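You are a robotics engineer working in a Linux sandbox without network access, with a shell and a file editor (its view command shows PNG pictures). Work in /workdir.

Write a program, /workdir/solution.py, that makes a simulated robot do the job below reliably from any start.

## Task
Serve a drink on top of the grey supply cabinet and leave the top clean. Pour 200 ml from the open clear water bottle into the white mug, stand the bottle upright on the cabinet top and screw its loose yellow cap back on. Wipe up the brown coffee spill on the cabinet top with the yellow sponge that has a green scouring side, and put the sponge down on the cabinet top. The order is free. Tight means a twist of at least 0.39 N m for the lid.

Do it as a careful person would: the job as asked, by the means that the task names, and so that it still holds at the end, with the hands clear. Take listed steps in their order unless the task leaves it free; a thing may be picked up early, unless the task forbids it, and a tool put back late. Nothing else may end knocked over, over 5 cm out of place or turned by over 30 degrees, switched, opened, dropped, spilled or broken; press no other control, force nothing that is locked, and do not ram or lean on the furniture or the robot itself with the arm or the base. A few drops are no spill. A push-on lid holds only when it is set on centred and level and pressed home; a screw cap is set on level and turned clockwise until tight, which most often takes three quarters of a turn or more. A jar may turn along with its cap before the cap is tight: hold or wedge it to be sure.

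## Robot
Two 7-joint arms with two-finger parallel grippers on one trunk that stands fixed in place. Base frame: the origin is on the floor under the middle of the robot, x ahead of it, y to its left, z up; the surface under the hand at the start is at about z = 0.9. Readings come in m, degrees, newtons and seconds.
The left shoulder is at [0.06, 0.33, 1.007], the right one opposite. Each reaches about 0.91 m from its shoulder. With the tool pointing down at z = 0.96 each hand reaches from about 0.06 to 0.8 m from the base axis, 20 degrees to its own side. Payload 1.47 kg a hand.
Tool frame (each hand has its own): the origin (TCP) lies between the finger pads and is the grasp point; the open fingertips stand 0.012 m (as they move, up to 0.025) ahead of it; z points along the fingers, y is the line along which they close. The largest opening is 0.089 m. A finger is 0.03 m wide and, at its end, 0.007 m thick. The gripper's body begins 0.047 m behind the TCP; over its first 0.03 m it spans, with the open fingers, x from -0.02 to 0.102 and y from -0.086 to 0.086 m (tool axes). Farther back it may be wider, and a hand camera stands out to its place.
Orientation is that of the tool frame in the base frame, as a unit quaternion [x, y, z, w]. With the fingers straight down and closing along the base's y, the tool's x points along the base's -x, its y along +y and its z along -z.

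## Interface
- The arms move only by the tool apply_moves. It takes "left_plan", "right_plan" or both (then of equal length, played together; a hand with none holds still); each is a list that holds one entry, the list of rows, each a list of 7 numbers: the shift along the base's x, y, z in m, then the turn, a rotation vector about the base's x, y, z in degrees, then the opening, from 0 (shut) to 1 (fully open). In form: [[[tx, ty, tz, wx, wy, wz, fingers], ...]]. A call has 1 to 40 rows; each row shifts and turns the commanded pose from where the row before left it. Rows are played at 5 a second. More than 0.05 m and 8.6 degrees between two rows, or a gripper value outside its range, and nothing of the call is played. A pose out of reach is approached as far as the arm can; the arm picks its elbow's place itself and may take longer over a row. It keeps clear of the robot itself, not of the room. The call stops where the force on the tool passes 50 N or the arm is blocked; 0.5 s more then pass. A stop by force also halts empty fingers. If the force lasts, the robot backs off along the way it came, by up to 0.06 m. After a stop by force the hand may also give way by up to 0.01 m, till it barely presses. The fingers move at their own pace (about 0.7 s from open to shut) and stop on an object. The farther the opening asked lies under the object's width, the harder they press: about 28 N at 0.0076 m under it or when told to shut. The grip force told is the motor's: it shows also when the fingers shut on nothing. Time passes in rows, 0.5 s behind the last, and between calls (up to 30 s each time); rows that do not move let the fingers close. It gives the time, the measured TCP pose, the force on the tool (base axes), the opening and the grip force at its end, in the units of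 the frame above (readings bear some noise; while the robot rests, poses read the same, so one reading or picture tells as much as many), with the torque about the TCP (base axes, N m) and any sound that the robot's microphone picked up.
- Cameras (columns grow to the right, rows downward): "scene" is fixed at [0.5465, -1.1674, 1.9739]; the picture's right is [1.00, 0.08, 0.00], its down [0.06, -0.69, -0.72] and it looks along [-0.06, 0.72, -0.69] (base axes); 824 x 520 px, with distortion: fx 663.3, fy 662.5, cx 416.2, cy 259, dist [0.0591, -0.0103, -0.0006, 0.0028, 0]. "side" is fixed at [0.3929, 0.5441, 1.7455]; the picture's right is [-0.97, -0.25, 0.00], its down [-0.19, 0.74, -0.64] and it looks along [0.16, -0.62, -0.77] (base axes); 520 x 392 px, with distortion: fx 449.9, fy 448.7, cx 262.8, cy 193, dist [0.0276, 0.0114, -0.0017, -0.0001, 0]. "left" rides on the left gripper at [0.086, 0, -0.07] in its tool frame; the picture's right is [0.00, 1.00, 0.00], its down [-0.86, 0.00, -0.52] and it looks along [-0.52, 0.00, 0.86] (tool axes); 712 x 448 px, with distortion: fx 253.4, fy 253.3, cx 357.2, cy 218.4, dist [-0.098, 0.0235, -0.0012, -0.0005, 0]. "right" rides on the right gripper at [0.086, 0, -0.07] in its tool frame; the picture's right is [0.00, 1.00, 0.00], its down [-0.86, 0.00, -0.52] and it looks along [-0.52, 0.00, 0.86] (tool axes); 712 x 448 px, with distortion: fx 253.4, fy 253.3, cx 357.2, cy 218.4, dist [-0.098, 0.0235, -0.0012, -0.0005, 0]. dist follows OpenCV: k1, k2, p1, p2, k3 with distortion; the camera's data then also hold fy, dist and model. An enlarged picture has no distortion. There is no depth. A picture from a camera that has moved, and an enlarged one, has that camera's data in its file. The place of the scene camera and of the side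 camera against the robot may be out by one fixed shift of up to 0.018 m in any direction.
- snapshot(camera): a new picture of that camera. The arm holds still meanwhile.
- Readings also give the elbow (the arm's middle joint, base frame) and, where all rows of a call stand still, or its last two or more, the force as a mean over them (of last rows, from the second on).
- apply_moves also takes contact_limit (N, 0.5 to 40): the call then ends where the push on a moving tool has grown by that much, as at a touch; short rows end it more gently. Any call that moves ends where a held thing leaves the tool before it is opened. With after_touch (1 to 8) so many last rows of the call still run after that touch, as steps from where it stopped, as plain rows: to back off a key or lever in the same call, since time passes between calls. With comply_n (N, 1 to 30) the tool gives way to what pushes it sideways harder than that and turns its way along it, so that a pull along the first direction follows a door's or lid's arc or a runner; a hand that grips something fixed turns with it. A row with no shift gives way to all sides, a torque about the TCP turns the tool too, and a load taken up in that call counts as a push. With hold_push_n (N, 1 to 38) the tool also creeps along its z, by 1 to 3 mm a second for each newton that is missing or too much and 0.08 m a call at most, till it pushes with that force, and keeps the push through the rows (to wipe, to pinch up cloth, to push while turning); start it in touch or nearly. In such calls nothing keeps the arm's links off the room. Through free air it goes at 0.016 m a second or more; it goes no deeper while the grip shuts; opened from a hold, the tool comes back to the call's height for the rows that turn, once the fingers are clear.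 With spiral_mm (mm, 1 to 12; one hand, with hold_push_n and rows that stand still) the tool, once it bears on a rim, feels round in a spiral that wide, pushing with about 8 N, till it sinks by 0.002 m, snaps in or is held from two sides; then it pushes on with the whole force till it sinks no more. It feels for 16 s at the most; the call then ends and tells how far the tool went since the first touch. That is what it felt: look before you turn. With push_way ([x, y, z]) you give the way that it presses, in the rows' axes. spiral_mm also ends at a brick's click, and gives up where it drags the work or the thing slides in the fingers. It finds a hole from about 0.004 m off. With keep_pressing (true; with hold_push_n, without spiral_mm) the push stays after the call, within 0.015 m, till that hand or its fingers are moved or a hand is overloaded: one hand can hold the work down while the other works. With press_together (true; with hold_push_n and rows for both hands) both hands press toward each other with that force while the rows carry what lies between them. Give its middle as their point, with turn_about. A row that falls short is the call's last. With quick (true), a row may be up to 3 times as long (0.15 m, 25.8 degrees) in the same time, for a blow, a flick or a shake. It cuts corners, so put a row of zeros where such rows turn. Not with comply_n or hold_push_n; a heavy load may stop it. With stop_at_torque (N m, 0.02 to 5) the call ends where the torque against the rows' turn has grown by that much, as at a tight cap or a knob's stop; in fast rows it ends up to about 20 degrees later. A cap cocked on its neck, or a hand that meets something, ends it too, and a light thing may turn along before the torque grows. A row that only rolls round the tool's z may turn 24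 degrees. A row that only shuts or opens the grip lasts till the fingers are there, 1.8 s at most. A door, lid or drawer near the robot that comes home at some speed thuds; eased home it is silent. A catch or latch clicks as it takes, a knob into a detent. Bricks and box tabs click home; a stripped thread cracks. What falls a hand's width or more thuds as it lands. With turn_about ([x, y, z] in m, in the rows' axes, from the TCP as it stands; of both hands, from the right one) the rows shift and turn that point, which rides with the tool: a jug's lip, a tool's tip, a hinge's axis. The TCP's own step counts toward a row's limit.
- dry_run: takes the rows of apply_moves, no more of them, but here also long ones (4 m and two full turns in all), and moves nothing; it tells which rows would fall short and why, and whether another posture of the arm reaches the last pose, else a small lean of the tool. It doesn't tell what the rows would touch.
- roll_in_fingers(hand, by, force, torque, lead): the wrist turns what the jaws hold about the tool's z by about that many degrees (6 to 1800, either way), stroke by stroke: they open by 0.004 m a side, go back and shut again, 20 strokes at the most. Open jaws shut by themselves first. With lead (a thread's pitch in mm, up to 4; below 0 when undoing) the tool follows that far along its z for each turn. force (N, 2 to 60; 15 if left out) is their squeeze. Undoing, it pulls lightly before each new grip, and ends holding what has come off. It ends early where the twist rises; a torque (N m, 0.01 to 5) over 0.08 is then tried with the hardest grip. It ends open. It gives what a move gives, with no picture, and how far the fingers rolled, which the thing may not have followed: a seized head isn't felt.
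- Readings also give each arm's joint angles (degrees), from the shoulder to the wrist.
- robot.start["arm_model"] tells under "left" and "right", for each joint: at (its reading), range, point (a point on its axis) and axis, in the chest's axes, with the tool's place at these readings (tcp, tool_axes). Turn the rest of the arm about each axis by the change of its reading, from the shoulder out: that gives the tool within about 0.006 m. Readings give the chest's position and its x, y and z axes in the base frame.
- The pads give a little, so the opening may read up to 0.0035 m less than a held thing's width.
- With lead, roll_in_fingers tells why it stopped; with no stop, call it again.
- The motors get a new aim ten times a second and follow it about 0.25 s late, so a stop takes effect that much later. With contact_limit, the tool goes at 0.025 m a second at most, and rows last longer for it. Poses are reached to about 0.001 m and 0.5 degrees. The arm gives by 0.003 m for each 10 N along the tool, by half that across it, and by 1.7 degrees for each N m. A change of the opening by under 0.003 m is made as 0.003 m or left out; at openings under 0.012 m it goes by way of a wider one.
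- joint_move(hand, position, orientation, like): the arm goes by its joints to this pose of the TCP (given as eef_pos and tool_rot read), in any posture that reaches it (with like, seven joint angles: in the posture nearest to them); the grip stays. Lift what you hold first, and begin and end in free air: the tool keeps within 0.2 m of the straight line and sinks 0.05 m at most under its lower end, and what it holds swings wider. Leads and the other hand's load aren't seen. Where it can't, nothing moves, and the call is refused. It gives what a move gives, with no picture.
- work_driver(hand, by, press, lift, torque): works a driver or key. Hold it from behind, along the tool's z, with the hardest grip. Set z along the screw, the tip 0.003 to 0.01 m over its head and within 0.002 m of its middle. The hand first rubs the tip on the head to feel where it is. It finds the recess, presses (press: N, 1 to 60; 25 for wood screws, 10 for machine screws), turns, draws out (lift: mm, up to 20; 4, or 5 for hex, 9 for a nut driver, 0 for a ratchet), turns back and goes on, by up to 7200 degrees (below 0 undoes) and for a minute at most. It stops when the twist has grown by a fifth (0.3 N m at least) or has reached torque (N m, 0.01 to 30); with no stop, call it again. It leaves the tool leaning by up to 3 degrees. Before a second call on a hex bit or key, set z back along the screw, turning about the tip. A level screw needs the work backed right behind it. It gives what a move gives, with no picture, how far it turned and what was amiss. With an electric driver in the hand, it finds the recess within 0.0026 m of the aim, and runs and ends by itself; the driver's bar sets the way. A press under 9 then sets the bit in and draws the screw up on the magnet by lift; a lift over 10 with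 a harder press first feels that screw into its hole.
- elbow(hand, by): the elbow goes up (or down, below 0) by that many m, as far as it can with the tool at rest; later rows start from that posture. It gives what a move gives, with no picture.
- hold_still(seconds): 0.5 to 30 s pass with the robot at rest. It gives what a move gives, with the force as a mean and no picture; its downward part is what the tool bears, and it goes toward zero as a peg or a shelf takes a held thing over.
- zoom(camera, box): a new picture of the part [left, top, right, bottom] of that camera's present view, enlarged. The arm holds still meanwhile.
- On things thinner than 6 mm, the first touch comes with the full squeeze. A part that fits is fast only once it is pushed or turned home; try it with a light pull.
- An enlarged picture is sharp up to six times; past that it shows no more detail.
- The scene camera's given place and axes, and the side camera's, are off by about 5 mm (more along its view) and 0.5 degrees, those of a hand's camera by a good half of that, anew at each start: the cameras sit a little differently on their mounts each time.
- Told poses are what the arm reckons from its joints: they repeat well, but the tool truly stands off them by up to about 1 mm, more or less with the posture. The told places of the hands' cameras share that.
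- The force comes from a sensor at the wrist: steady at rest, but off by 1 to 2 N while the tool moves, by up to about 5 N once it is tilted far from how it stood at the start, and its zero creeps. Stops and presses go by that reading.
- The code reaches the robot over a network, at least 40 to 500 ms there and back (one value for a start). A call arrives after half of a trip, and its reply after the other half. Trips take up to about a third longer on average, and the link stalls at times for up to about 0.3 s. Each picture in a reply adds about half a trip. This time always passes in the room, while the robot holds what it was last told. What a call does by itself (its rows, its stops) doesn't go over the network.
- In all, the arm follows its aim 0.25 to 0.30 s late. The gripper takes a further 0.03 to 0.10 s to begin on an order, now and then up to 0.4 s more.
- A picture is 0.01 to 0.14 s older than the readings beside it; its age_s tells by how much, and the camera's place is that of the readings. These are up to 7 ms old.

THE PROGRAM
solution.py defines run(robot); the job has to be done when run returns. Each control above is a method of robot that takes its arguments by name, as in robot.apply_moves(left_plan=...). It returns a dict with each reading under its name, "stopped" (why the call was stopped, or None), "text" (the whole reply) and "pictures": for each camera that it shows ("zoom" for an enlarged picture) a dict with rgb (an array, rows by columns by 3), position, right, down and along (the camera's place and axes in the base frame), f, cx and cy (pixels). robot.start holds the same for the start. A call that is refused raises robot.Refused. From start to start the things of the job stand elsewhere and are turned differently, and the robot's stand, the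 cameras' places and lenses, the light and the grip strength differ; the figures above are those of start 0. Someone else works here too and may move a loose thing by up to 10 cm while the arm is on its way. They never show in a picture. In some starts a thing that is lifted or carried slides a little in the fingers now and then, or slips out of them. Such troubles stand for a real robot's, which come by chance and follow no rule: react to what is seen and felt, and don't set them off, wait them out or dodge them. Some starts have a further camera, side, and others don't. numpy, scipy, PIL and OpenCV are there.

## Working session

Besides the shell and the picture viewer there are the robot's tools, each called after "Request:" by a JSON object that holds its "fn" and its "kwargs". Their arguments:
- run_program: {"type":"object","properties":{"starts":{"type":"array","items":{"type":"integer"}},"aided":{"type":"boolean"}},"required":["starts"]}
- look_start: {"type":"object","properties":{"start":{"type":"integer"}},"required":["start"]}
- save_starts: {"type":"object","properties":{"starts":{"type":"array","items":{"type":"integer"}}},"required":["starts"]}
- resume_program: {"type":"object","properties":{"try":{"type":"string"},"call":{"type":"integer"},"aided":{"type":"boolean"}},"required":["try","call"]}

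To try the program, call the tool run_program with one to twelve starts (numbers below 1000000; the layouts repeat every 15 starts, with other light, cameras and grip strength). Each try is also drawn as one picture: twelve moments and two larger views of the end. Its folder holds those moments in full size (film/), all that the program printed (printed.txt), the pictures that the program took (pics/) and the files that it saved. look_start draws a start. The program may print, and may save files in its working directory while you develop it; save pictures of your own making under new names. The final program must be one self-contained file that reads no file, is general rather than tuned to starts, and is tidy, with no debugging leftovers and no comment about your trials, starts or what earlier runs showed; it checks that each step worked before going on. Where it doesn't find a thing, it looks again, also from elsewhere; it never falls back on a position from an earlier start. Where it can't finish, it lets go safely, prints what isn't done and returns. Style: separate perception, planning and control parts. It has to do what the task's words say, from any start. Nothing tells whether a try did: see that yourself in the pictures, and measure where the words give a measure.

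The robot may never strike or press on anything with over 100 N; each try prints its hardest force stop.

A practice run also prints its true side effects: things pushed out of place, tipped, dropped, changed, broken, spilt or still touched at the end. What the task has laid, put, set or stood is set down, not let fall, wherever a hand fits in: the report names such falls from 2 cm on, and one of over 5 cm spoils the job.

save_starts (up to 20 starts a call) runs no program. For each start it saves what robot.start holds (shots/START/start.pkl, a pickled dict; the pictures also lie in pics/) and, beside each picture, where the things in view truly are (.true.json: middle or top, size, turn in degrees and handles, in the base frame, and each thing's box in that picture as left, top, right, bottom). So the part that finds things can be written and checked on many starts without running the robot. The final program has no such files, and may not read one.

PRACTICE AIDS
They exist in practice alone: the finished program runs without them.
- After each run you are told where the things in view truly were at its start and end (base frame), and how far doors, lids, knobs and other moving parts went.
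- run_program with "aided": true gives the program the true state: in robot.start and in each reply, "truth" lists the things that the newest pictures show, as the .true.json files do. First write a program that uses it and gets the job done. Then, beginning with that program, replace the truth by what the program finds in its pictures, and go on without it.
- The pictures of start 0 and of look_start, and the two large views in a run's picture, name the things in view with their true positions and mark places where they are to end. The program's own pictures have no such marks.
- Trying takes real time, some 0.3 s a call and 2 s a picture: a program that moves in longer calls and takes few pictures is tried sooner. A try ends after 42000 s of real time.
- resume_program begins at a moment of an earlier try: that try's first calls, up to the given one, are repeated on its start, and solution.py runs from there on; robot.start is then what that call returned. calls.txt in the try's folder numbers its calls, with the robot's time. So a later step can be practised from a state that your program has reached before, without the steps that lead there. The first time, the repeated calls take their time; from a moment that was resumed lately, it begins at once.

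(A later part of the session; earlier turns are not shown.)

```bash
cd /workdir/dev; sed -n 1,330p src/b_perception.py
```

```text
# ======================================================================================================
# Perception
# ======================================================================================================

def ramp(values, zero, one):
    return np.clip((values - zero) / (one - zero), 0, 1)


def mean_seen(values, axis=0):
    """The mean of the values that are not NaN, and NaN where there is none."""
    values = np.asarray(values)
    count = np.isfinite(values).sum(axis)
    return np.where(count > 0, np.nansum(values, axis) / np.maximum(count, 1), np.nan)


def climb(score, start, steps):
    """The values near the start at which the score is highest. Each row of steps is a way in which to search."""
    options = {"initial_simplex": np.r_[np.zeros((1, len(start))), np.eye(len(start))], "xatol": 0.05, "fatol": np.inf}
    best = optimize.minimize(lambda units: -score(start + units @ steps), 0 * start, method="Nelder-Mead", options=options)
    return start + best.x @ steps


def white_balance(rgb):
    """The gains that make a picture's commonest tint, that of the grey surfaces, neutral."""
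    pixels = cv2.blur(rgb.astype(np.float32), (5, 5))[::4, ::4].reshape(-1, 3)
    pixels = pixels[(pixels.min(1) > 0.5 * np.median(pixels)) & (pixels.max(1) < 245)]
    tints, tint = np.log(pixels / pixels[:, 1:2]), np.zeros(3)
    for window in (0.25, 0.15, 0.08, 0.05):
        near = length(tints - tint) < window
        if near.any():
            tint = np.median(tints[near], 0)
    return np.exp(-tint).astype(np.float32)


class View:
    """A picture with its camera's geometry, its colour layers and the spheres that stand in its way."""

    DEPTH_MAP = (128, 80)

    def __init__(self, picture, gains, blockers):
        self.place = np.array(picture["position"], float)
        self.axes = np.array([picture[name] for name in ("right", "down", "along")], float)
        self.focal = np.array([picture["f"], picture.get("fy", picture["f"])], float)
        self.centre = np.array([picture["cx"], picture["cy"]], float)
        self.lens = np.array(picture.get("dist", np.zeros(5)), float)
        self.size = np.array(picture["rgb"].shape[1::-1])
        self.span = 1.25 * np.maximum(self.centre, self.size - self.centre) / self.focal
        self.free = self.free_depths(blockers)
        self.layers = self.colour_layers(picture["rgb"].astype(np.float32) * gains)

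    @staticmethod
    def colour_layers(rgb):
        light = np.log(rgb.sum(2) + 9)
        red, green, blue = np.moveaxis(cv2.GaussianBlur(rgb, (0, 0), 0.6), 2, 0)
        total = red + green + blue + 9
        warm, amber = (red - green) / total, (green - blue) / total
        hue = warm / np.maximum(amber, 0.02)
        return {
            "light": light, "warm": warm, "tan": warm + amber,
            "yellow": ramp(amber, 0.06, 0.15) * ramp(hue, 0.85, 0.65) * ramp(hue, -0.15, 0.05),
            "brown": ramp(warm + amber, 0.1, 0.2) * ramp(hue, 0.55, 0.75),
            "green": ramp(warm, -0.04, -0.11) * ramp(amber, 0.04, 0.09),
            "teal": ramp(warm, -0.07, -0.15) * ramp(np.abs(amber), 0.07, 0.04),
            "blue": ramp(amber, -0.03, -0.065) * ramp(warm, -0.015, -0.04),
        }

    def free_depths(self, blockers):
        """A coarse map of how far each line of sight runs before it meets a blocker."""
        spans = [np.linspace(-span, span, count) for span, count in zip(self.span, self.DEPTH_MAP)]
        rays = vectors(*np.meshgrid(*spans), 1)
        centres = (blockers[:, :3] - self.place) @ self.axes.T
        ahead = (centres[:, 2] > 0) & (length(centres) > blockers[:, 3] + 0.01)
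        centres, radii = centres[ahead], blockers[ahead, 3] + 0.003
        along = (rays / length(rays)[..., None]) @ centres.T
        hit = (along > 0) & (length(centres) ** 2 - along ** 2 < radii ** 2)
        return np.where(hit, along, np.inf).min(-1, initial=np.inf)

    def slopes(self, points):
        local = (points - self.place) @ self.axes.T
        return np.clip(local[..., :2] / np.maximum(local[..., 2:], 1e-6), -self.span, self.span), length(local)

    def distort(self, slopes):
        k1, k2, p1, p2, k3 = self.lens
        u, v = slopes[..., 0], slopes[..., 1]
        r2 = u * u + v * v
        gain = 1 + r2 * (k1 + r2 * (k2 + r2 * k3)) + 2 * (p1 * v + p2 * u)
        return np.stack([u * gain + p2 * r2, v * gain + p1 * r2], -1) * self.focal + self.centre

    def project(self, points):
        return self.distort(self.slopes(points)[0])

    def rays(self, pixels):
        """The lines of sight of these pixels, in the base's axes."""
        slopes = (pixels - self.centre) / self.focal
        for _ in range(12):
            slopes = slopes + (pixels - self.distort(slopes)) / self.focal
        return vectors(*slopes.T, 1) @ self.axes

    def yellow_blobs(self):
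        """For each whole yellow blob: the lines of sight of its outline, its solidity and the colours around it."""
        mask = ndimage.binary_closing(self.layers["yellow"] > 0.3, iterations=2, border_value=0)
        labels, _ = ndimage.label(mask, np.ones((3, 3)))
        blobs = []
        for index, window in enumerate(ndimage.find_objects(labels), 1):
            extent = max(part.stop - part.start for part in window)
            if extent < 8 or any(part.start <= 2 or part.stop >= size - 2 for part, size in zip(window, mask.shape)):
                continue
            reach = 3 + min(extent // 6, 12)
            window = tuple(slice(max(part.start - reach, 0), part.stop + reach) for part in window)
            blob = ndimage.binary_fill_holes(labels[window] == index)
            around = ndimage.binary_dilation(blob, iterations=reach) & ~ndimage.binary_dilation(blob)
            outline = np.argwhere(blob & ~ndimage.binary_erosion(blob))[:, ::-1] + [window[1].start, window[0].start]
            corners = (outline[:, None] + circle(0.3, 4)[:, :2]).reshape(-1, 2)
            solidity = blob.sum() / cv2.contourArea(cv2.convexHull(np.float32(corners)))
            neighbours = {name: layer[window][around].mean() for name, layer in self.layers.items()}
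            blobs.append((self.rays(corners), solidity, neighbours))
        return blobs

    def shade(self, layer, points):
        """A layer's values where these points of the room fall in the picture, whatever stands before them."""
        return ndimage.map_coordinates(self.layers[layer], np.moveaxis(self.project(points), -1, 0)[::-1], order=1)

    def sample(self, layer, points):
        """A layer's values at these points of the room, NaN where the picture does not show them."""
        slopes, distance = self.slopes(points)
        pixels = self.distort(slopes)
        cells = np.rint((slopes / self.span + 1) / 2 * (np.array(self.DEPTH_MAP) - 1)).astype(int)
        seen = np.all((pixels >= 0) & (pixels <= self.size - 1), -1) & (distance < self.free[cells[..., 1], cells[..., 0]])
        values = np.full(seen.shape, np.nan, np.float32)
        values[seen] = ndimage.map_coordinates(self.layers[layer], pixels[seen].T[::-1], order=1)
        return values


class Grid:
    """A level grid onto which pictures are projected, so that things at its height show in their true size."""

    def __init__(self, low, high, step=0.002):
        self.step = step
        self.x, self.y = np.meshgrid(np.arange(low[0], high[0], step), np.arange(low[1], high[1], step), indexing="ij")

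    def contains(self, point):
        return self.x[0, 0] < point[0] < self.x[-1, 0] and self.y[0, 0] < point[1] < self.y[0, -1]

    def points(self, height=0.0):
        return vectors(self.x, self.y, TOP + height)

    def maps(self, views, layer, height):
        points = self.points(height)
        return [view.sample(layer, points) for view in views]

    def ring_mean(self, values, inner, outer):
        """The mean over a ring around each cell, NaN where much of the ring is not seen."""
        reach = int(outer / self.step) + 1
        radius = self.step * np.hypot(*np.mgrid[-reach:reach + 1, -reach:reach + 1])
        kernel = ((radius >= inner) & (radius <= outer)).astype(np.float32)
        total, seen = (cv2.filter2D(image, -1, kernel / kernel.sum(), borderType=cv2.BORDER_CONSTANT)
                       for image in (np.nan_to_num(values), np.isfinite(values).astype(np.float32)))
        return np.where(seen > 0.6, total / np.maximum(seen, 0.6), np.nan)

    def best_place(self, scores, least):
        """The place on which the views' scores agree, or None. Each view may be out by a few millimetres."""
        reach = 2 * int(0.004 / self.step) + 1
        known = [np.nan_to_num(score, nan=-1) for score in scores]
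        widened = [np.where(np.isnan(score), np.nan, ndimage.maximum_filter(filled, reach))
                   for score, filled in zip(scores, known)]
        agreed = np.nansum(widened, 0) / (np.isfinite(widened).sum(0) + 0.1)
        row, column = np.unravel_index(np.argmax(agreed), agreed.shape)
        if agreed[row, column] < least:
            return None
        near = np.hypot(self.x - self.x[row, column], self.y - self.y[row, column]) < 0.009
        places, weights = [], []
        for score in (filled[near] for filled in known if filled[near].max() > least):
            weight = np.maximum(score - 0.8 * score.max(), 0)
            places.append(np.average([self.x[near], self.y[near]], 1, weight))
            weights.append(score.max() ** 2)
        return np.average(places, 0, weights)

    def patches(self, mask, least_area):
        """The connected patches of a mask as points on the top, largest first."""
        labels, count = ndimage.label(mask)
        sizes = np.bincount(labels.ravel(), minlength=count + 1)[1:]
        points = self.points()
        return [points[labels == index + 1] for index in np.argsort(-sizes) if sizes[index] * self.step ** 2 >= least_area]


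def evidence(views, layer, points):
    return mean_seen([view.sample(layer, points) for view in views])


def find_cabinet(views):
    """The near right and far left corners of the cabinet top, which is lighter than what lies below it."""
    grid = Grid((0.23, -0.8), (0.95, 0.5))
    maps = np.array(grid.maps(views, "light", 0.0))
    rows, columns = cells = np.rint(CABINET_SIZE / grid.step).astype(int)
    rises = []
    for axis in (0, 1):
        steps = np.clip(np.roll(maps, -2, axis + 1) - np.roll(maps, 2, axis + 1), -0.25, 0.25)
        steps = ndimage.gaussian_filter1d(np.nan_to_num(mean_seen(steps)), 1, axis)
        stretch = cells[1 - axis]
        rises.append(ndimage.uniform_filter1d(steps, stretch, 1 - axis, origin=-(stretch // 2)))
    front, back = rises[0][:-rows, :-columns], rises[0][rows:, :-columns]
    right, left = rises[1][:-rows, :-columns], rises[1][:-rows, columns:]
    scores = front - left + 0.2 * (np.abs(back) + np.abs(right))
    corner = np.unravel_index(np.argmax(scores), scores.shape)
    low = np.array([grid.x[corner], grid.y[corner]])
    return low, low + CABINET_SIZE


def find_film(views, scene, wiped):
    """The points at the wiped ones where the top is still browner than around them; None if they are hidden."""
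    grid = Grid(wiped.min(0) - 0.04, wiped.max(0) + 0.04)
    reach = cKDTree(wiped).query(grid.points())[0]
    residues = []
    for view, tan in zip(views, grid.maps(views, "tan", 0.0)):
        tan = grid.ring_mean(np.where(scene.hides(view.place, grid.points()), np.float32("nan"), tan), 0, 0.004)
        surroundings = tan[(reach > 0.01) & (reach < 0.04) & np.isfinite(tan)]
        if len(surroundings) > 100:
            residues.append(tan - np.median(surroundings))
    if not residues or np.isfinite(mean_seen(residues)[reach < 0.003]).mean() < 0.9:
        return None
    film = (mean_seen(residues) > 0.016) & (reach < 0.012)
    return np.concatenate(grid.patches(ndimage.binary_opening(film), 6e-5) + [np.zeros((0, 3))])


def sight_bands(view, name):
    """The places on the top at which the cap or the bottle would show as one of the view's yellow blobs.

    The known height of the thing's band gives one distance and its known width another; they have to agree.
    """
    radius, foot, top = BANDS[name]
    backdrops = ("green", "teal") if name == "cap" else ("green", "teal", "brown")
    for rays, solidity, neighbours in view.yellow_blobs:
        middle = bearing(rays.mean(0))
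        sideways = (bearing(rays) - middle + 180) % 360 - 180
        rises = rays[:, 2] / length(rays[:, :2])
        if rises.max() > -0.2:
            continue
        distance = (TOP + foot - view.place[2]) / rises.min() + radius
        if name == "cap":
            far = (TOP + top - view.place[2]) / rises.max() - radius
            if solidity < 0.85 or abs(far - distance) > 0.006 + 0.015 * far:
                continue
            distance = (distance + far) / 2
        by_width = radius / np.sin(np.radians(np.ptp(sideways)) / 2)
        if 0.82 < by_width / distance < 1.25 and sum(neighbours[layer] for layer in backdrops) < 0.1:
            yield vectors(*view.place[:2], TOP) + distance * heading(middle + (sideways.min() + sideways.max()) / 2)


def find_band(views, grid, name):
    """The cap, or the clear bottle by the yellow ring on its neck: the place that most views agree on."""
    places = np.array([place for view in views for place in sight_bands(view, name) if grid.contains(place)])
    if not len(places):
        return None
    agree = length(places[:, None] - places) < 0.015
    best = agree[np.argmax(agree.sum(1))]
    if agree[~best].sum(1).max(initial=0) >= best.sum():
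        return None
    return standing(*np.median(places[best], 0)[:2])


def find_cap(views, grid):
    return find_band(views, grid, "cap")


def find_bottle(views, grid):
    return find_band(views, grid, "bottle")


def rim_scores(grid, light):
    """How much each cell looks like the middle of the mug's bright rim."""
    def moved(offset):
        return ndimage.shift(light, -np.rint(offset[:2] / grid.step), order=0, cval=np.nan)

    total, count = np.zeros(light.shape), np.zeros(light.shape)
    for way in circle(1.0, 32):
        inside, rim, outside = (moved(radius * way) for radius in (0.033, 0.039, 0.045))
        ridge = np.clip((rim - inside) / 0.15, -1, 1) + 0.5 * np.clip((rim - outside) / 0.15, -1, 1)
        total, count = total + np.nan_to_num(ridge), count + np.isfinite(ridge)
    return np.where(count >= 22, total / 1.5 / np.maximum(count, 22), np.nan)


def find_mug(views, grid):
    """The mug by its rim; its x axis points to the handle."""
    place = grid.best_place([rim_scores(grid, light) for light in grid.maps(views, "light", MUG_HEIGHT)], 0.66)
    if place is None:
        return None
    poses = standing(*place, np.arange(0, 360, 4))
    bar, left, right = (np.array([view.sample("light", transform(poses, MUG_HANDLE + aside * Y)) for view in views])
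                        for aside in (0, 0.012, -0.012))
    ridges = np.clip(np.minimum(bar - left, bar - right), -0.05, 0.25)
    scores = ndimage.gaussian_filter1d(np.nan_to_num(mean_seen(mean_seen(ridges), 1)), 1.5, mode="wrap")
    return poses[np.argmax(scores)]


def find_sponge(views, grid):
    """The sponge by its green side; its x axis runs along its length."""
    green = mean_seen(grid.maps(views, "green", SPONGE_SIZE[2] - 0.003))
    for patch in grid.patches(ndimage.binary_opening(green > 0.5, iterations=2), 0.003):
        middle, sides, angle = cv2.minAreaRect(patch[:, :2].astype(np.float32))
        if np.abs(np.sort(sides)[::-1] - SPONGE_SIZE[:2]).max() < 0.012:
            return standing(*middle, angle + 90 * (sides[1] > sides[0]))
    return None


def shows_sponge(view, pose):
    """Whether the sponge's green side fills what the view shows of this pose."""
    x, y = combinations(*(np.linspace(0.006 - side / 2, side / 2 - 0.006, 12) for side in SPONGE_SIZE[:2]))
    return not mean_seen(view.sample("green", transform(pose, vectors(x, y, SPONGE_SIZE[2])))) < 0.6


def find_sprayer(views, grid):
    """The spray bottle by its teal label and collar; its x axis points to the nozzle."""
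    views = [view for view in views if view.place[2] > TOP + 0.3]
    if not views:
        return None
    label, collar = ([grid.ring_mean(teal, 0, radius) for teal in grid.maps(views, "teal", height)]
                     for radius, height in ((0.02, 0.04), (0.011, 0.217)))
    place = grid.best_place([np.sqrt(np.maximum(a, 0) * np.maximum(b, 0)) for a, b in zip(label, collar)], 0.3)
    if place is None:
        return None
    poses = standing(*place, np.arange(0, 360, 5))
    teal = np.array([[0.05, 0, 0.26], [0.04, 0, 0.22], [0.038, 0, 0.04], [-0.038, 0, 0.04]])
    scores = np.nan_to_num(evidence(views, "teal", transform(poses, teal)), nan=0.3).sum(1)
    return poses[np.argmax(ndimage.gaussian_filter1d(scores, 2, mode="wrap"))]


FINDERS = {"mug": find_mug, "bottle": find_bottle, "cap": find_cap, "sponge": find_sponge, "sprayer": find_sprayer}
```

```bash
cd /workdir/dev; sed -n 330,620p src/b_perception.py
```

```text
def find_patch(views, grid, layer, least_area):
    """The points of the top that a flat thing of that colour covers."""
    mask = np.any([ndimage.binary_opening(values > 0.6, iterations=2) for values in grid.maps(views, layer, 0.0)], 0)
    return np.concatenate(grid.patches(mask, least_area) + [np.zeros((0, 3))])


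def fit_band(view, name, pose_of, axes, squash=1.0, least=0.45):
    """The values for which the pose of the cap or the bottle lays its yellow band on the one in view, or None.

    Every combination of the values on the axes is tried. The best is then fitted to the band's lower edge and
    flanks, which works also where something yellow shows behind a part of it.
    """
    radius, lower, upper = BANDS[name]
    eye = transform(inverse(pose_of(*np.zeros(len(axes)))), view.place[None])[0]
    tangent = np.degrees(np.arccos(min(radius / length(eye[:2]), 0.4)))
    shares = np.r_[[-1] * 10, np.linspace(-0.85, 0.85, 24), [1] * 10]
    ways, on_flank = heading(bearing(eye) + tangent * shares), np.abs(shares[:, None]) == 1
    edge = ways * [radius, squash * radius, 0] + (lower + 0.4 * on_flank * (upper - lower)) * Z
    outward = np.where(on_flank, ways, 0.7 * (ways - Z))

    def yellow(values, reaches, part=slice(None)):
        points = edge[part] + np.reshape(reaches, (-1, 1, 1)) * outward[part]
        return view.shade("yellow", transform(pose_of(*values)[..., None, :, :], points))

    def overhang(units):
        """By how many millimetres the yellow reaches past each point of the outline."""
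        line = yellow(start + units * steps, np.linspace(-0.001, 0.0015, 26))
        return 0.1 * (np.minimum.accumulate(line[10:]).sum(0) + np.maximum.accumulate(line[9::-1]).sum(0) - 10.5)

    def rates(units):
        return np.array([overhang(units + step) - overhang(units - step) for step in 0.25 * np.eye(len(axes))]).T / 0.5

    trials, steps = np.array(combinations(*axes)), np.array([axis[1] - axis[0] for axis in axes])
    contrast = yellow(trials, [-0.0006, 0.0012], slice(None, None, 2)).mean(2) @ [1, -1]
    if contrast.max() < least:
        return None
    start = trials[:, np.argmax(contrast)]
    return start + steps * optimize.least_squares(overhang, 0 * start, rates, loss="cauchy", f_scale=0.4, max_nfev=20).x


def measure_from_above(view, name, guess, slack, squash):
    """The foot of the cap or the bottle on the level of the guess and within the slack of it, or None."""
    offset = fit_band(view, name, lambda x, y: shift(vectors(x, y, 0)) @ guess, [np.arange(-slack, slack, 0.0008)] * 2, squash)
    return None if offset is None else origin(guess) + [*offset, 0]


def measure_from_side(view, guess, slack, squash=1.0):
    """The foot of the bottle, in all three directions, from a camera about level with its ring; or None."""
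    sight = origin(guess) + BANDS["bottle"][1] * Z - view.place
    ways = np.array([sight / length(sight), heading(bearing(sight) + 90), Z])
    axes = np.arange(-slack, slack, 0.004), np.arange(-slack, slack, 0.001), np.arange(-0.009, 0.009, 0.001)
    offset = fit_band(view, "bottle", lambda *values: shift(vectors(*values) @ ways) @ guess, axes, squash)
    return None if offset is None else origin(guess) + offset @ ways


def reconcile(known, seen, eye):
    """Moves a known foot toward the one seen from the side, by as much as the camera's own error cannot explain."""
    along = heading(bearing(seen - eye))
    for way, error in ((along, 0.009), (np.cross(Z, along), 0.002)):
        offset = (seen - known) @ way
        known = known + way * (offset - np.clip(offset, -error, error))
    return known


def measure_held_cap(view, foot):
    """How high the held cap's lower edge shows over this foot, or None."""
    ways = heading(bearing(transform(inverse(foot), view.place[None])[0]) + np.arange(-8, 9, 2))
    heights = np.arange(-0.016, 0.024, 0.0001)
    line = view.shade("yellow", transform(foot, CAP_RADIUS * ways + heights[:, None, None] * Z)).mean(1)
    yellow = ndimage.binary_opening(ndimage.grey_closing(line, 21) > 0.5, iterations=35)
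    return float(heights[np.argmax(yellow)]) if yellow.any() else None


def measure_held_bottle(view, tool, grip):
    """The grip in which the bottle shows, or None. Glare may hide a flank of the ring, so the known grip is preferred."""
    anywhere = np.arange(-24, 36, 1.5), np.arange(-0.028, 0.008, 0.001), np.arange(-6, 6.1, 1.0)
    nearby = np.array([0, 1.5]), np.array([0, -0.001]), np.arange(-1.5, 1.6, 0.5)
    for axes, least in ((nearby, 0.6), (anywhere, 0.63), (nearby, 0.45)):
        change = fit_band(view, "bottle", lambda *values: tool @ slid(grip, *values), axes, BOTTLE_SQUASH, least)
        if change is not None:
            return slid(grip, *change)
    return None


def measure_cap_gap(view, bottle):
    """The bare stretch of neck between the ring of the held bottle and the cap; infinite if no cap shows over it."""
    radius, lower, upper = BANDS["bottle"]
    heights = np.arange(lower - 0.012, BOTTLE_HEIGHT + 0.012, 0.0001)
    points = radius * heading(np.arange(145, 216, 2)) + heights[:, None, None] * Z
    yellow = np.median(view.shade("yellow", transform(bottle, points)), 1) > 0.6
    ring_foot = heights[ndimage.binary_opening(yellow, iterations=14)].min(initial=np.inf)
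    over_ring = ring_foot + 1.2 * (upper - lower)
    cap_foot = heights[ndimage.binary_opening(yellow, iterations=4) & (heights > over_ring)].min(initial=np.inf)
    return cap_foot - heights[~yellow & (heights > ring_foot)].min(initial=min(over_ring, BOTTLE_HEIGHT))


def measure_mug(view, guess):
    """The foot of the mug as this close view shows it, from the outline of its rounded rim, or None."""
    grid = Grid(origin(guess) - 0.065, origin(guess) + 0.065, 0.001)
    scores = [rim_scores(grid, read("light", grid.points(MUG_HEIGHT))) for read in (view.sample, view.shade)]
    place = grid.best_place([np.fmax(*scores)], 0.45)
    if place is None:
        return None
    foot, bead = vectors(*place, TOP), (MUG_OUTER - MUG_INNER) / 2
    angles, sides = np.r_[-95:96:2.5, 100:261:2.5], np.r_[[1] * 77, [-1] * 65]
    ways = heading(bearing(foot - view.place) + angles)
    core = (MUG_OUTER - bead) * ways + (MUG_HEIGHT - bead) * Z
    normals = np.cross(np.cross(Z, ways), view.place - foot - core)
    normals *= (sides / length(normals))[:, None]

    def contrast(foot, blur):
        rim, beyond = (view.sample("light", foot + core + (bead + aside) * normals) for aside in (-blur, blur))
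        return np.nansum(np.clip(rim - beyond, -0.1, 0.5))

    for blur in (0.0016, 0.0008, 0.0004):
        foot = climb(functools.partial(contrast, blur=blur), foot, blur * np.array([X, Y, (view.place - foot - MUG_HEIGHT * Z) / MUG_OUTER]))
    return foot


def measure_serving(view, foot, least, most):
    """The millilitres in the mug, within bounds, from the line where the water's tint begins on its far wall; or None."""
    step = 0.00025
    heights = np.arange(MUG_PROFILE[0][0], MUG_HEIGHT - 0.003, step)
    radii = np.interp(heights, *MUG_PROFILE)
    wall = radii[:, None, None] * heading(bearing(foot - view.place) + np.arange(-55, 56))
    points = foot + wall + heights[:, None, None] * Z
    sights = view.place - points
    mouth = points + sights * ((foot[2] + MUG_HEIGHT - points[..., 2:]) / sights[..., 2:])
    inside = (length((mouth - foot)[..., :2]) < MUG_INNER - 0.0015) | (heights[:, None] > MUG_HEIGHT - 0.015)
    warm = np.where(inside, view.sample("warm", points), np.nan)
    bands = np.mean([np.roll(warm, offset, 0) for offset in range(-4, 5)], 0)
    steps = np.clip(bands[10:] - bands[:-10], -0.02, 0.04)[4:-4]
    volumes = np.cumsum(np.pi * radii ** 2 * step * 1e6)[8:-10]
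    strength = np.where((np.isfinite(steps).sum(1) >= 25) & (volumes > max(least, 25)) & (volumes < most), mean_seen(steps, 1), 0)
    return float(volumes[np.argmax(strength)]) if strength.max() > 0.007 else None
```

```bash
cd /workdir/dev; cat src/c_planning.py
```

```text
# ======================================================================================================
# Planning
# ======================================================================================================

CAP_GRIP_HEIGHT = 0.0275
CAP_HOVER = 0.045
GRIP_OPENING = {"sponge": 0.45, "cap": 0.0, "bottle": 0.645}
HELD_WIDTH = {"sponge": 0.046, "cap": 0.0315, "bottle": 0.058}
RELEASE_OPENING = {"sponge": 0.8, "cap": 0.55, "bottle": 1.0}


@dataclass
class Plan:
    """Tool poses to pass through, the first of them in free air, and what was chosen along with them."""
    way: np.ndarray
    choice: dict


def lip_setback(tilt):
    """How far the bottle's lip stays short of the mug's middle; it comes in as the bottle tilts."""
    return 0.015 + 0.09 * ramp(tilt, 45, 0)


def lip_height(tilt):
    """The lowest height over the top for the bottle's lip that keeps the bottle off the mug and the top."""
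    setback, tilt = np.asarray(lip_setback(tilt))[..., None], np.radians(tilt)[..., None]
    along = np.linspace(0, BOTTLE_HEIGHT, 72)
    bulge, back = np.maximum(np.interp(along, *BOTTLE_PROFILE), 0.0165) - BOTTLE_MOUTH, along - BOTTLE_HEIGHT
    ahead, up = bulge * np.cos(tilt) + back * np.sin(tilt), back * np.cos(tilt) - bulge * np.sin(tilt)
    margin = 0.012 + 0.025 * np.cos(tilt) ** 2
    beyond = np.maximum(setback - ahead - MUG_OUTER - margin, 0)
    return np.max(np.maximum(MUG_HEIGHT + margin - 1.5 * beyond, 0.04) - up, -1)


def pouring_pose(mug, grip, tilt, azimuth, spin, lift):
    """The tool pose that tilts the bottle toward the azimuth with its lip over the mug."""
    lip = shift(mug) @ turn(Z, azimuth) @ shift(vectors(-lip_setback(tilt), 0, lift + lip_height(tilt)))
    bottle = lip @ turn(Y, tilt) @ shift([-BOTTLE_MOUTH, 0, -BOTTLE_HEIGHT]) @ turn(Z, spin)
    return bottle @ inverse(grip)


def capping_pose(bottle, azimuth, over_rim):
    return hand_pose(bottle + (BOTTLE_HEIGHT + CAP_GRIP_HEIGHT + over_rim) * Z, azimuth)


def next_aim(misses):
    """The offset from the measured neck at which the cap most likely goes over it, given where it met the rim."""
    offsets = vectors(*combinations(*[np.linspace(-0.005, 0.005, 21)] * 2), 0)
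    odds = np.exp(-length(offsets) / CAP_PLAY)
    for miss in misses:
        odds *= 0.03 + ramp(length(offsets - miss), 0.7 * CAP_PLAY, 1.3 * CAP_PLAY)
    return offsets[np.argmax((length(offsets[:, None] - offsets) < CAP_PLAY) @ odds)]


class Planner:
    """Proposes ways for the hands that the arms can follow and that keep clear of everything known."""

    TRAVEL_GAP = 0.025

    def __init__(self, scene, hands):
        self.scene, self.hands = scene, hands
        self.random = np.random.default_rng(0)
        self.variety = 0.0  # raised after a trouble, so that a step is not begun again in just the same way

    def gaps(self, name, spheres, skip=()):
        """The least room around each set of spheres. Besides things, "top" and "arm" may be skipped."""
        points = spheres[..., :3]
        room = np.minimum(self.scene.distance(points, skip), self.scene.room_distance(points))
        if "top" not in skip:
            room = np.minimum(room, points[..., 2] - TOP)
        if "arm" not in skip:
            others = self.hands[OTHER[name]].spheres()
            for group in (others[others[:, 3] < 0.025], others[others[:, 3] >= 0.025]):
                distance, index = cKDTree(group[:, :3]).query(points, distance_upper_bound=0.16)
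                room = np.minimum(room, distance - np.r_[group[:, 3], 0][index])
        return (room - spheres[..., 3]).min(-1)

    def tool_gaps(self, name, poses, skip=(), **changes):
        """The least room around the hand and its load at these poses, with another width or load if given."""
        spheres = replace(self.hands[name], **changes).tool_spheres()
        flat = poses.reshape(-1, 4, 4)
        parts = [self.gaps(name, placed(flat[first:first + 2000], spheres), skip) for first in range(0, len(flat), 2000)]
        return np.concatenate(parts).reshape(poses.shape[:-2])

    def arm_gaps(self, name, ways, angles=None, skip=()):
        """The least room around the arm along each way, -1 where it cannot follow."""
        hand = self.hands[name]
        angles = hand.arm.reach(hand.pose, hand.angles, ways[:, 0]) if angles is None else angles
        postures, follows = hand.arm.follow(ways, angles)
        gaps = self.gaps(name, hand.arm.spheres(postures.reshape(-1, 7)), skip).reshape(ways.shape[:2])
        return np.where(follows[:, None], gaps, -1)

    def ranked(self, name, ways, gaps, costs, enough, steps=3, skip=(), **choices):
        """The workable ones of these ways as plans: first those with enough room and a low cost."""
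        def merit(index):
            return np.minimum(gaps[index] / enough, 1) - costs[index]

        gaps, costs = np.array(gaps), costs + self.random.uniform(0, self.variety, len(costs))
        order = np.flatnonzero((gaps > 0.001) & np.isfinite(costs))
        order = order[np.argsort(-merit(order))]
        for first in range(0, min(len(order), 1600), 200):
            batch = order[first:first + 200]
            dense = chain(list(np.swapaxes(ways[batch], 0, 1)), steps)
            gaps[batch] = np.minimum(gaps[batch], self.arm_gaps(name, dense, skip=skip).min(1))
            batch = batch[gaps[batch] > 0.001]
            batch = batch[np.argsort(-merit(batch))]
            for index in np.r_[batch[:2], batch[3:len(batch):max(len(batch) // 5, 1)]]:
                yield Plan(ways[index], {key: values[index] for key, values in choices.items()})

    def route(self, name, onward):
        """Tool poses that lead the hand to the start of a way, in a posture that can go on along it; or None."""
        hand, goal = self.hands[name], onward[0]
        ends = self.tool_gaps(name, np.array([hand.pose, goal]))
        for whole_turns, share in (((), 1), ((0,) * 60, 1), ((360, -360) * 30, 1), ((0, 0, 360, -360) * 30, 0.5)):
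            corners = [hand.pose[None], *self.detours(hand, goal, np.array(whole_turns)), goal[None]]
            ways = chain(corners, 10 if whole_turns else 24)
            wanted = np.minimum(ends[0] + 0.05 * length(origin(ways) - origin(hand.pose)),
                                ends[1] + 0.05 * length(origin(ways) - origin(goal)))
            clear = np.flatnonzero(np.all(self.tool_gaps(name, ways) >= np.minimum(wanted - 0.003, share * self.TRAVEL_GAP), 1))
            if len(clear):
                clear = clear[self.arm_gaps(name, ways[clear], hand.angles).min(1) > 0.004]
            if len(clear):
                arrivals = hand.arm.follow(ways[clear], hand.angles)[0][:, -1]
                onwards = np.tile(chain(list(onward), 2), (len(clear), 1, 1, 1))
                clear = clear[self.arm_gaps(name, onwards, arrivals, ("arm",)).min(1) > 0]
            if len(clear):
                effort = length(np.diff(origin(ways), axis=1)) + 0.002 * length(rotation_between(ways[:, :-1], ways[:, 1:]))
                best = clear[np.argmin(effort.sum(1)[clear])]
                return [poses[best] for poses in corners[1:-1]] + [goal]
        return None

    def detours(self, hand, goal, whole_turns):
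        """Two sets of random poses, above the start and above the goal; a whole turn takes the hand round the other way."""
        if not len(whole_turns):
            return []
        uniform = functools.partial(self.random.uniform, size=len(whole_turns))
        height = uniform(min(hand.pose[2, 3], goal[2, 3]), TOP + 0.45)
        stages = []
        for end, share in ((hand.pose, uniform(0, 0.4)), (goal, uniform(0.6, 1))):
            poses = turn(Z, whole_turns * share) @ between(hand.pose, goal, share)
            inward = (hand.arm.shoulder - origin(end)) * uniform(0, 0.25)[:, None]
            aside = vectors(uniform(-0.1, 0.05), uniform(-0.12, 0.12), 0)
            poses[:, :3, 3] = origin(end) + (inward + aside) * np.minimum(uniform(0, 1.5), 1)[:, None]
            poses[:, 0, 3] = np.maximum(poses[:, 0, 3], min(end[0, 3], 0.27))
            poses[:, 2, 3] = np.maximum(height + uniform(-0.04, 0.04), end[2, 3] - 0.1)
            stages.append(poses)
        return stages

    def grasps(self, name, thing):
        """Ways from a hover to a grasp of the thing."""
        pose = self.scene.things[thing]
        if thing == "sponge":
            azimuth, lean, offset, opening = combinations((0, 180), (0, 15, -15, 30, -30), np.arange(-2, 3) / 100, (1, 0.9, 0.82))
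            grasp = pose @ hand_pose(vectors(offset, 0, SPONGE_SIZE[2] + 0.001), azimuth, 90 + lean)
            hover = grasp @ shift(-0.1 * Z)
            costs = np.abs(lean) / 120 + 8 * np.abs(offset) + 0.8 * (1 - opening)
        elif thing == "cap":
            azimuth, opening = combinations(np.arange(0, 360, 15), (0.6, 0.5))
            grasp = hand_pose(origin(pose) + CAP_GRIP_HEIGHT * Z, azimuth)
            hover = raised(grasp, CAP_HOVER + 0.022)
            costs = 2 * (0.6 - opening) + length(rotation_between(self.hands[name].pose, grasp)) / 1000
        else:
            azimuth, pitch, height, slope, opening = combinations(np.arange(-10, 155, 5), (0, 10, 20), (0.114, 0.122),
                                                                  (0, 30, 60), (1, 0.9))
            grasp = hand_pose(origin(pose) + vectors(0, 0, height), azimuth, pitch)
            hover = shift(0.1 * (vectors(0, 0, np.sin(np.radians(slope))) - np.cos(np.radians(slope))[:, None] * heading(azimuth))) @ grasp
            natural = bearing(origin(pose) - self.hands[name].arm.shoulder) + 40
            costs = np.abs(azimuth - natural) / 400 + pitch / 70 + 6 * (height - 0.114) + slope / 600 + 1.5 * (1 - opening)
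        approach, gaps = chain([hover, grasp], 4), np.zeros(len(grasp))
        for value in np.unique(opening):
            gaps[opening == value] = self.tool_gaps(name, approach[opening == value], (thing, "top"), width=value * OPEN).min(1)
        ways = np.stack([hover, grasp, raised(grasp, 0.04)], 1)
        return self.ranked(name, ways, gaps, costs, 0.018, skip=(thing,), opening=opening)

    def placings(self, name, wish):
        """Ways to set the load down and draw back. wish gives the cost of places; infinity rules one out."""
        hand, scene = self.hands[name], self.scene
        reach = {"sponge": 0.056, "bottle": 0.035, "cap": 0.02}[hand.load]
        x, y = combinations(*(np.arange(low + reach + 0.015, high - reach - 0.015, 0.015) for low, high in zip(scene.low, scene.high)))
        places = vectors(x, y, TOP)
        covered = np.r_[scene.cloth, scene.spill, [[9, 9, 9]]]
        free = (cKDTree(covered).query(places)[0] > reach + 0.005) & (scene.distance(places + 0.01 * Z) > reach + 0.005)
        costs = np.where(free, wish(places), np.inf)
        best = np.argsort(costs)[:np.isfinite(costs).sum()]
        best = np.r_[best[:40], best[40:280:8]]
        if not len(best):
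            return iter(())
        yaw = bearing((hand.pose @ hand.grip)[:3, 0])
        best, swing = combinations(best, np.arange(-75, 76, 15))
        down = standing(x[best], y[best], yaw + swing) @ inverse(hand.grip)
        hover, away = raised(down, 0.04), down @ shift(-0.09 * Z)
        gaps = np.minimum(self.tool_gaps(name, chain([hover, down], 1), ("top",)).min(1),
                          self.tool_gaps(name, chain([down, away], 2), ("top",), load=None,
                                         width=RELEASE_OPENING[hand.load] * OPEN).min(1))
        return self.ranked(name, np.stack([hover, down, away], 1), gaps, costs[best] + np.abs(swing) / 500, 0.03)

    def crowding(self, places):
        return ramp(self.scene.distance(places + 0.01 * Z, ("bottle",)), 0.1, 0.04)

    def resting_costs(self, name, places):
        """How ill these places suit a load that is set down only to be taken anew."""
        hand = self.hands[name]
        stretch, way = (length((places - point)[..., :2]) for point in (hand.arm.shoulder, origin(hand.pose)))
        return 2 * self.crowding(places) + ramp(stretch, 0.48, 0.62) + way

    def capping_costs(self, places):
        """How ill these places suit the bottle while the left hand screws the cap on and the right one holds it."""
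        span = length((places - self.hands["left"].arm.shoulder)[..., :2])
        stretch = length((places - self.hands["right"].arm.shoulder)[..., :2])
        ring = circle(0.115, 12) + (BOTTLE_HEIGHT + 0.09) * Z
        around = (self.scene.distance(places[..., None, :] + ring, ("bottle",)).min(-1) > 0.04) & (self.scene.room_distance(places) > 0.13)
        crowding = self.crowding(places)
        if "cap" in self.scene.things:
            crowding = crowding + 2 * ramp(length(places - origin(self.scene.things["cap"])), 0.14, 0.08)
        return np.where(around & (span < 0.555) & (stretch > 0.36), crowding + ramp(span, 0.48, 0.68) + ramp(stretch, 0.5, 0.2), np.inf)

    def wipes(self, name, patch):
        """Ways round the four corners between which the held sponge covers the patch, stroking along two sides."""
        yaw, crosswise, short = combinations(np.arange(0, 360, 15), (0, 1), (0, 0.008, 0.016))
        along, across = heading(yaw + 90 - 90 * crosswise), heading(yaw + 90 * crosswise)
        middle = patch.mean(0)
        lengthwise, sideways = (patch - middle) @ along.T, (patch - middle) @ across.T
        first, last = lengthwise.min(0) + short, lengthwise.max(0) - short
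        spare = np.maximum(0.03 - (last - first), 0) / 2
        inset = np.minimum(np.where(crosswise, SPONGE_SIZE[1], SPONGE_SIZE[0]) / 2 - 0.013 + short / 2, np.ptp(sideways, axis=0) / 2)
        lanes = sideways.min(0) + inset, sideways.max(0) - inset
        corners = [middle + end[:, None] * along + lane[:, None] * across for end, lane in
                   ((first - spare, lanes[0]), (last + spare, lanes[0]), (last + spare, lanes[1]), (first - spare, lanes[1]))]
        poses = [standing(corner[:, 0], corner[:, 1], yaw) @ inverse(self.hands[name].grip) for corner in corners]
        poses = [raised(poses[0], 0.04)] + poses
        gaps = self.tool_gaps(name, chain(poses + poses[1:2], 3), ("top",)).min(1)
        costs = 12 * short + 0.2 * crosswise + length(rotation_between(self.hands[name].pose, poses[0])) / 900
        return self.ranked(name, np.stack(poses, 1), gaps, costs, 0.018)

    def pours(self, name, last_tilt):
        """Ways that tilt the held bottle over the mug up to the last tilt, and leave the other hand a view into it.

        Rolling the hand (a spin of 90) is best: the bottle then lies on a pad, and its weight cannot pivot it.
        """
        hand, mug = self.hands[name], origin(self.scene.things["mug"])
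        azimuth, spin, lift = combinations(np.arange(-70, 220, 10), (90, -90, 60, -60, 0), (0, 0.01, 0.02))
        tilts = np.linspace(0, last_tilt, 12)
        ways = pouring_pose(mug, hand.grip, tilts, azimuth[:, None], spin[:, None], lift[:, None])
        others = self.tool_gaps(name, ways, ("mug", "arm")).min(1)
        gaps = np.minimum(others, 3 * self.tool_gaps(name, ways, ("arm",)).min(1))
        costs = np.abs(azimuth + spin - bearing(mug - hand.arm.shoulder) - 45) / 300 + np.cos(np.radians(spin)) + 15 * lift
        plans = self.ranked(name, ways, gaps, costs, 0.025, 1, ("arm",), azimuth=azimuth, spin=spin, lift=lift)
        return (plan for plan in plans if any(self.watches(OTHER[name], self.swept(name, plan.way[:-1]))))

    def watches(self, name, busy):
        """Poses from which this hand's camera sees the mug's far inner wall past the spheres of the busy arm."""
        hand, mug = self.hands[name], origin(self.scene.things["mug"])
        azimuth, elevation, distance, upright = combinations(np.arange(60, 241, 15), (44, 50, 58, 66),
                                                             (0.22, 0.28, 0.34, 0.4, 0.47), (False, True))
        target = mug + (MUG_HEIGHT - 0.02) * Z
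        eyes = target + distance[:, None] * (np.cos(np.radians(elevation))[:, None] * heading(azimuth)
                                             + vectors(0, 0, np.sin(np.radians(elevation))))
        pitch = np.where(upright, elevation + 20, 180 - elevation) - CAMERA_TILT
        poses = hand_pose(eyes, azimuth + 180 * upright, pitch) @ shift(-CAMERA_PLACE)
        wall = MUG_INNER * heading(azimuth[:, None] + np.linspace(130, 230, 9)) + mug + 0.058 * Z
        marks = np.concatenate([wall, np.broadcast_to(circle(MUG_INNER, 12) + mug + MUG_HEIGHT * Z, (len(eyes), 12, 3))], 1)
        sights = eyes[:, None] - marks
        offsets = busy[-1][:, :3] - marks[:, :, None]
        ahead = np.clip(np.sum(offsets * sights[:, :, None], -1) / length(sights)[..., None] ** 2, 0, 1)
        blocked = np.any(length(offsets - ahead[..., None] * sights[:, :, None]) < busy[-1][:, 3] + 0.003, -1)
        blocked |= self.scene.hides(eyes[:, None], marks, ("mug",))
        hidden = np.maximum(blocked[:, :9].mean(1), blocked[:, 9:].mean(1))
        tool, others = placed(poses, hand.tool_spheres()), np.concatenate(busy)
        apart = (cKDTree(others[:, :3]).query(tool[..., :3])[0] - tool[..., 3]).min(1) - others[:, 3].max()
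        gaps = np.minimum(self.tool_gaps(name, poses), apart)
        costs = np.where(hidden < 0.5, 1.5 * hidden + distance + np.abs(elevation - 56) / 100 + 0.05 * upright, np.inf)
        return self.ranked(name, poses[:, None], gaps - 0.015, costs, 0.03)

    def swept(self, name, way):
        """The spheres of an arm at each pose of a way."""
        hand = self.hands[name]
        postures = hand.arm.follow(way[None], hand.arm.reach(hand.pose, hand.angles, way[:1]))[0][0]
        return [replace(hand, pose=pose, angles=angles).spheres() for pose, angles in zip(way, postures)]
```

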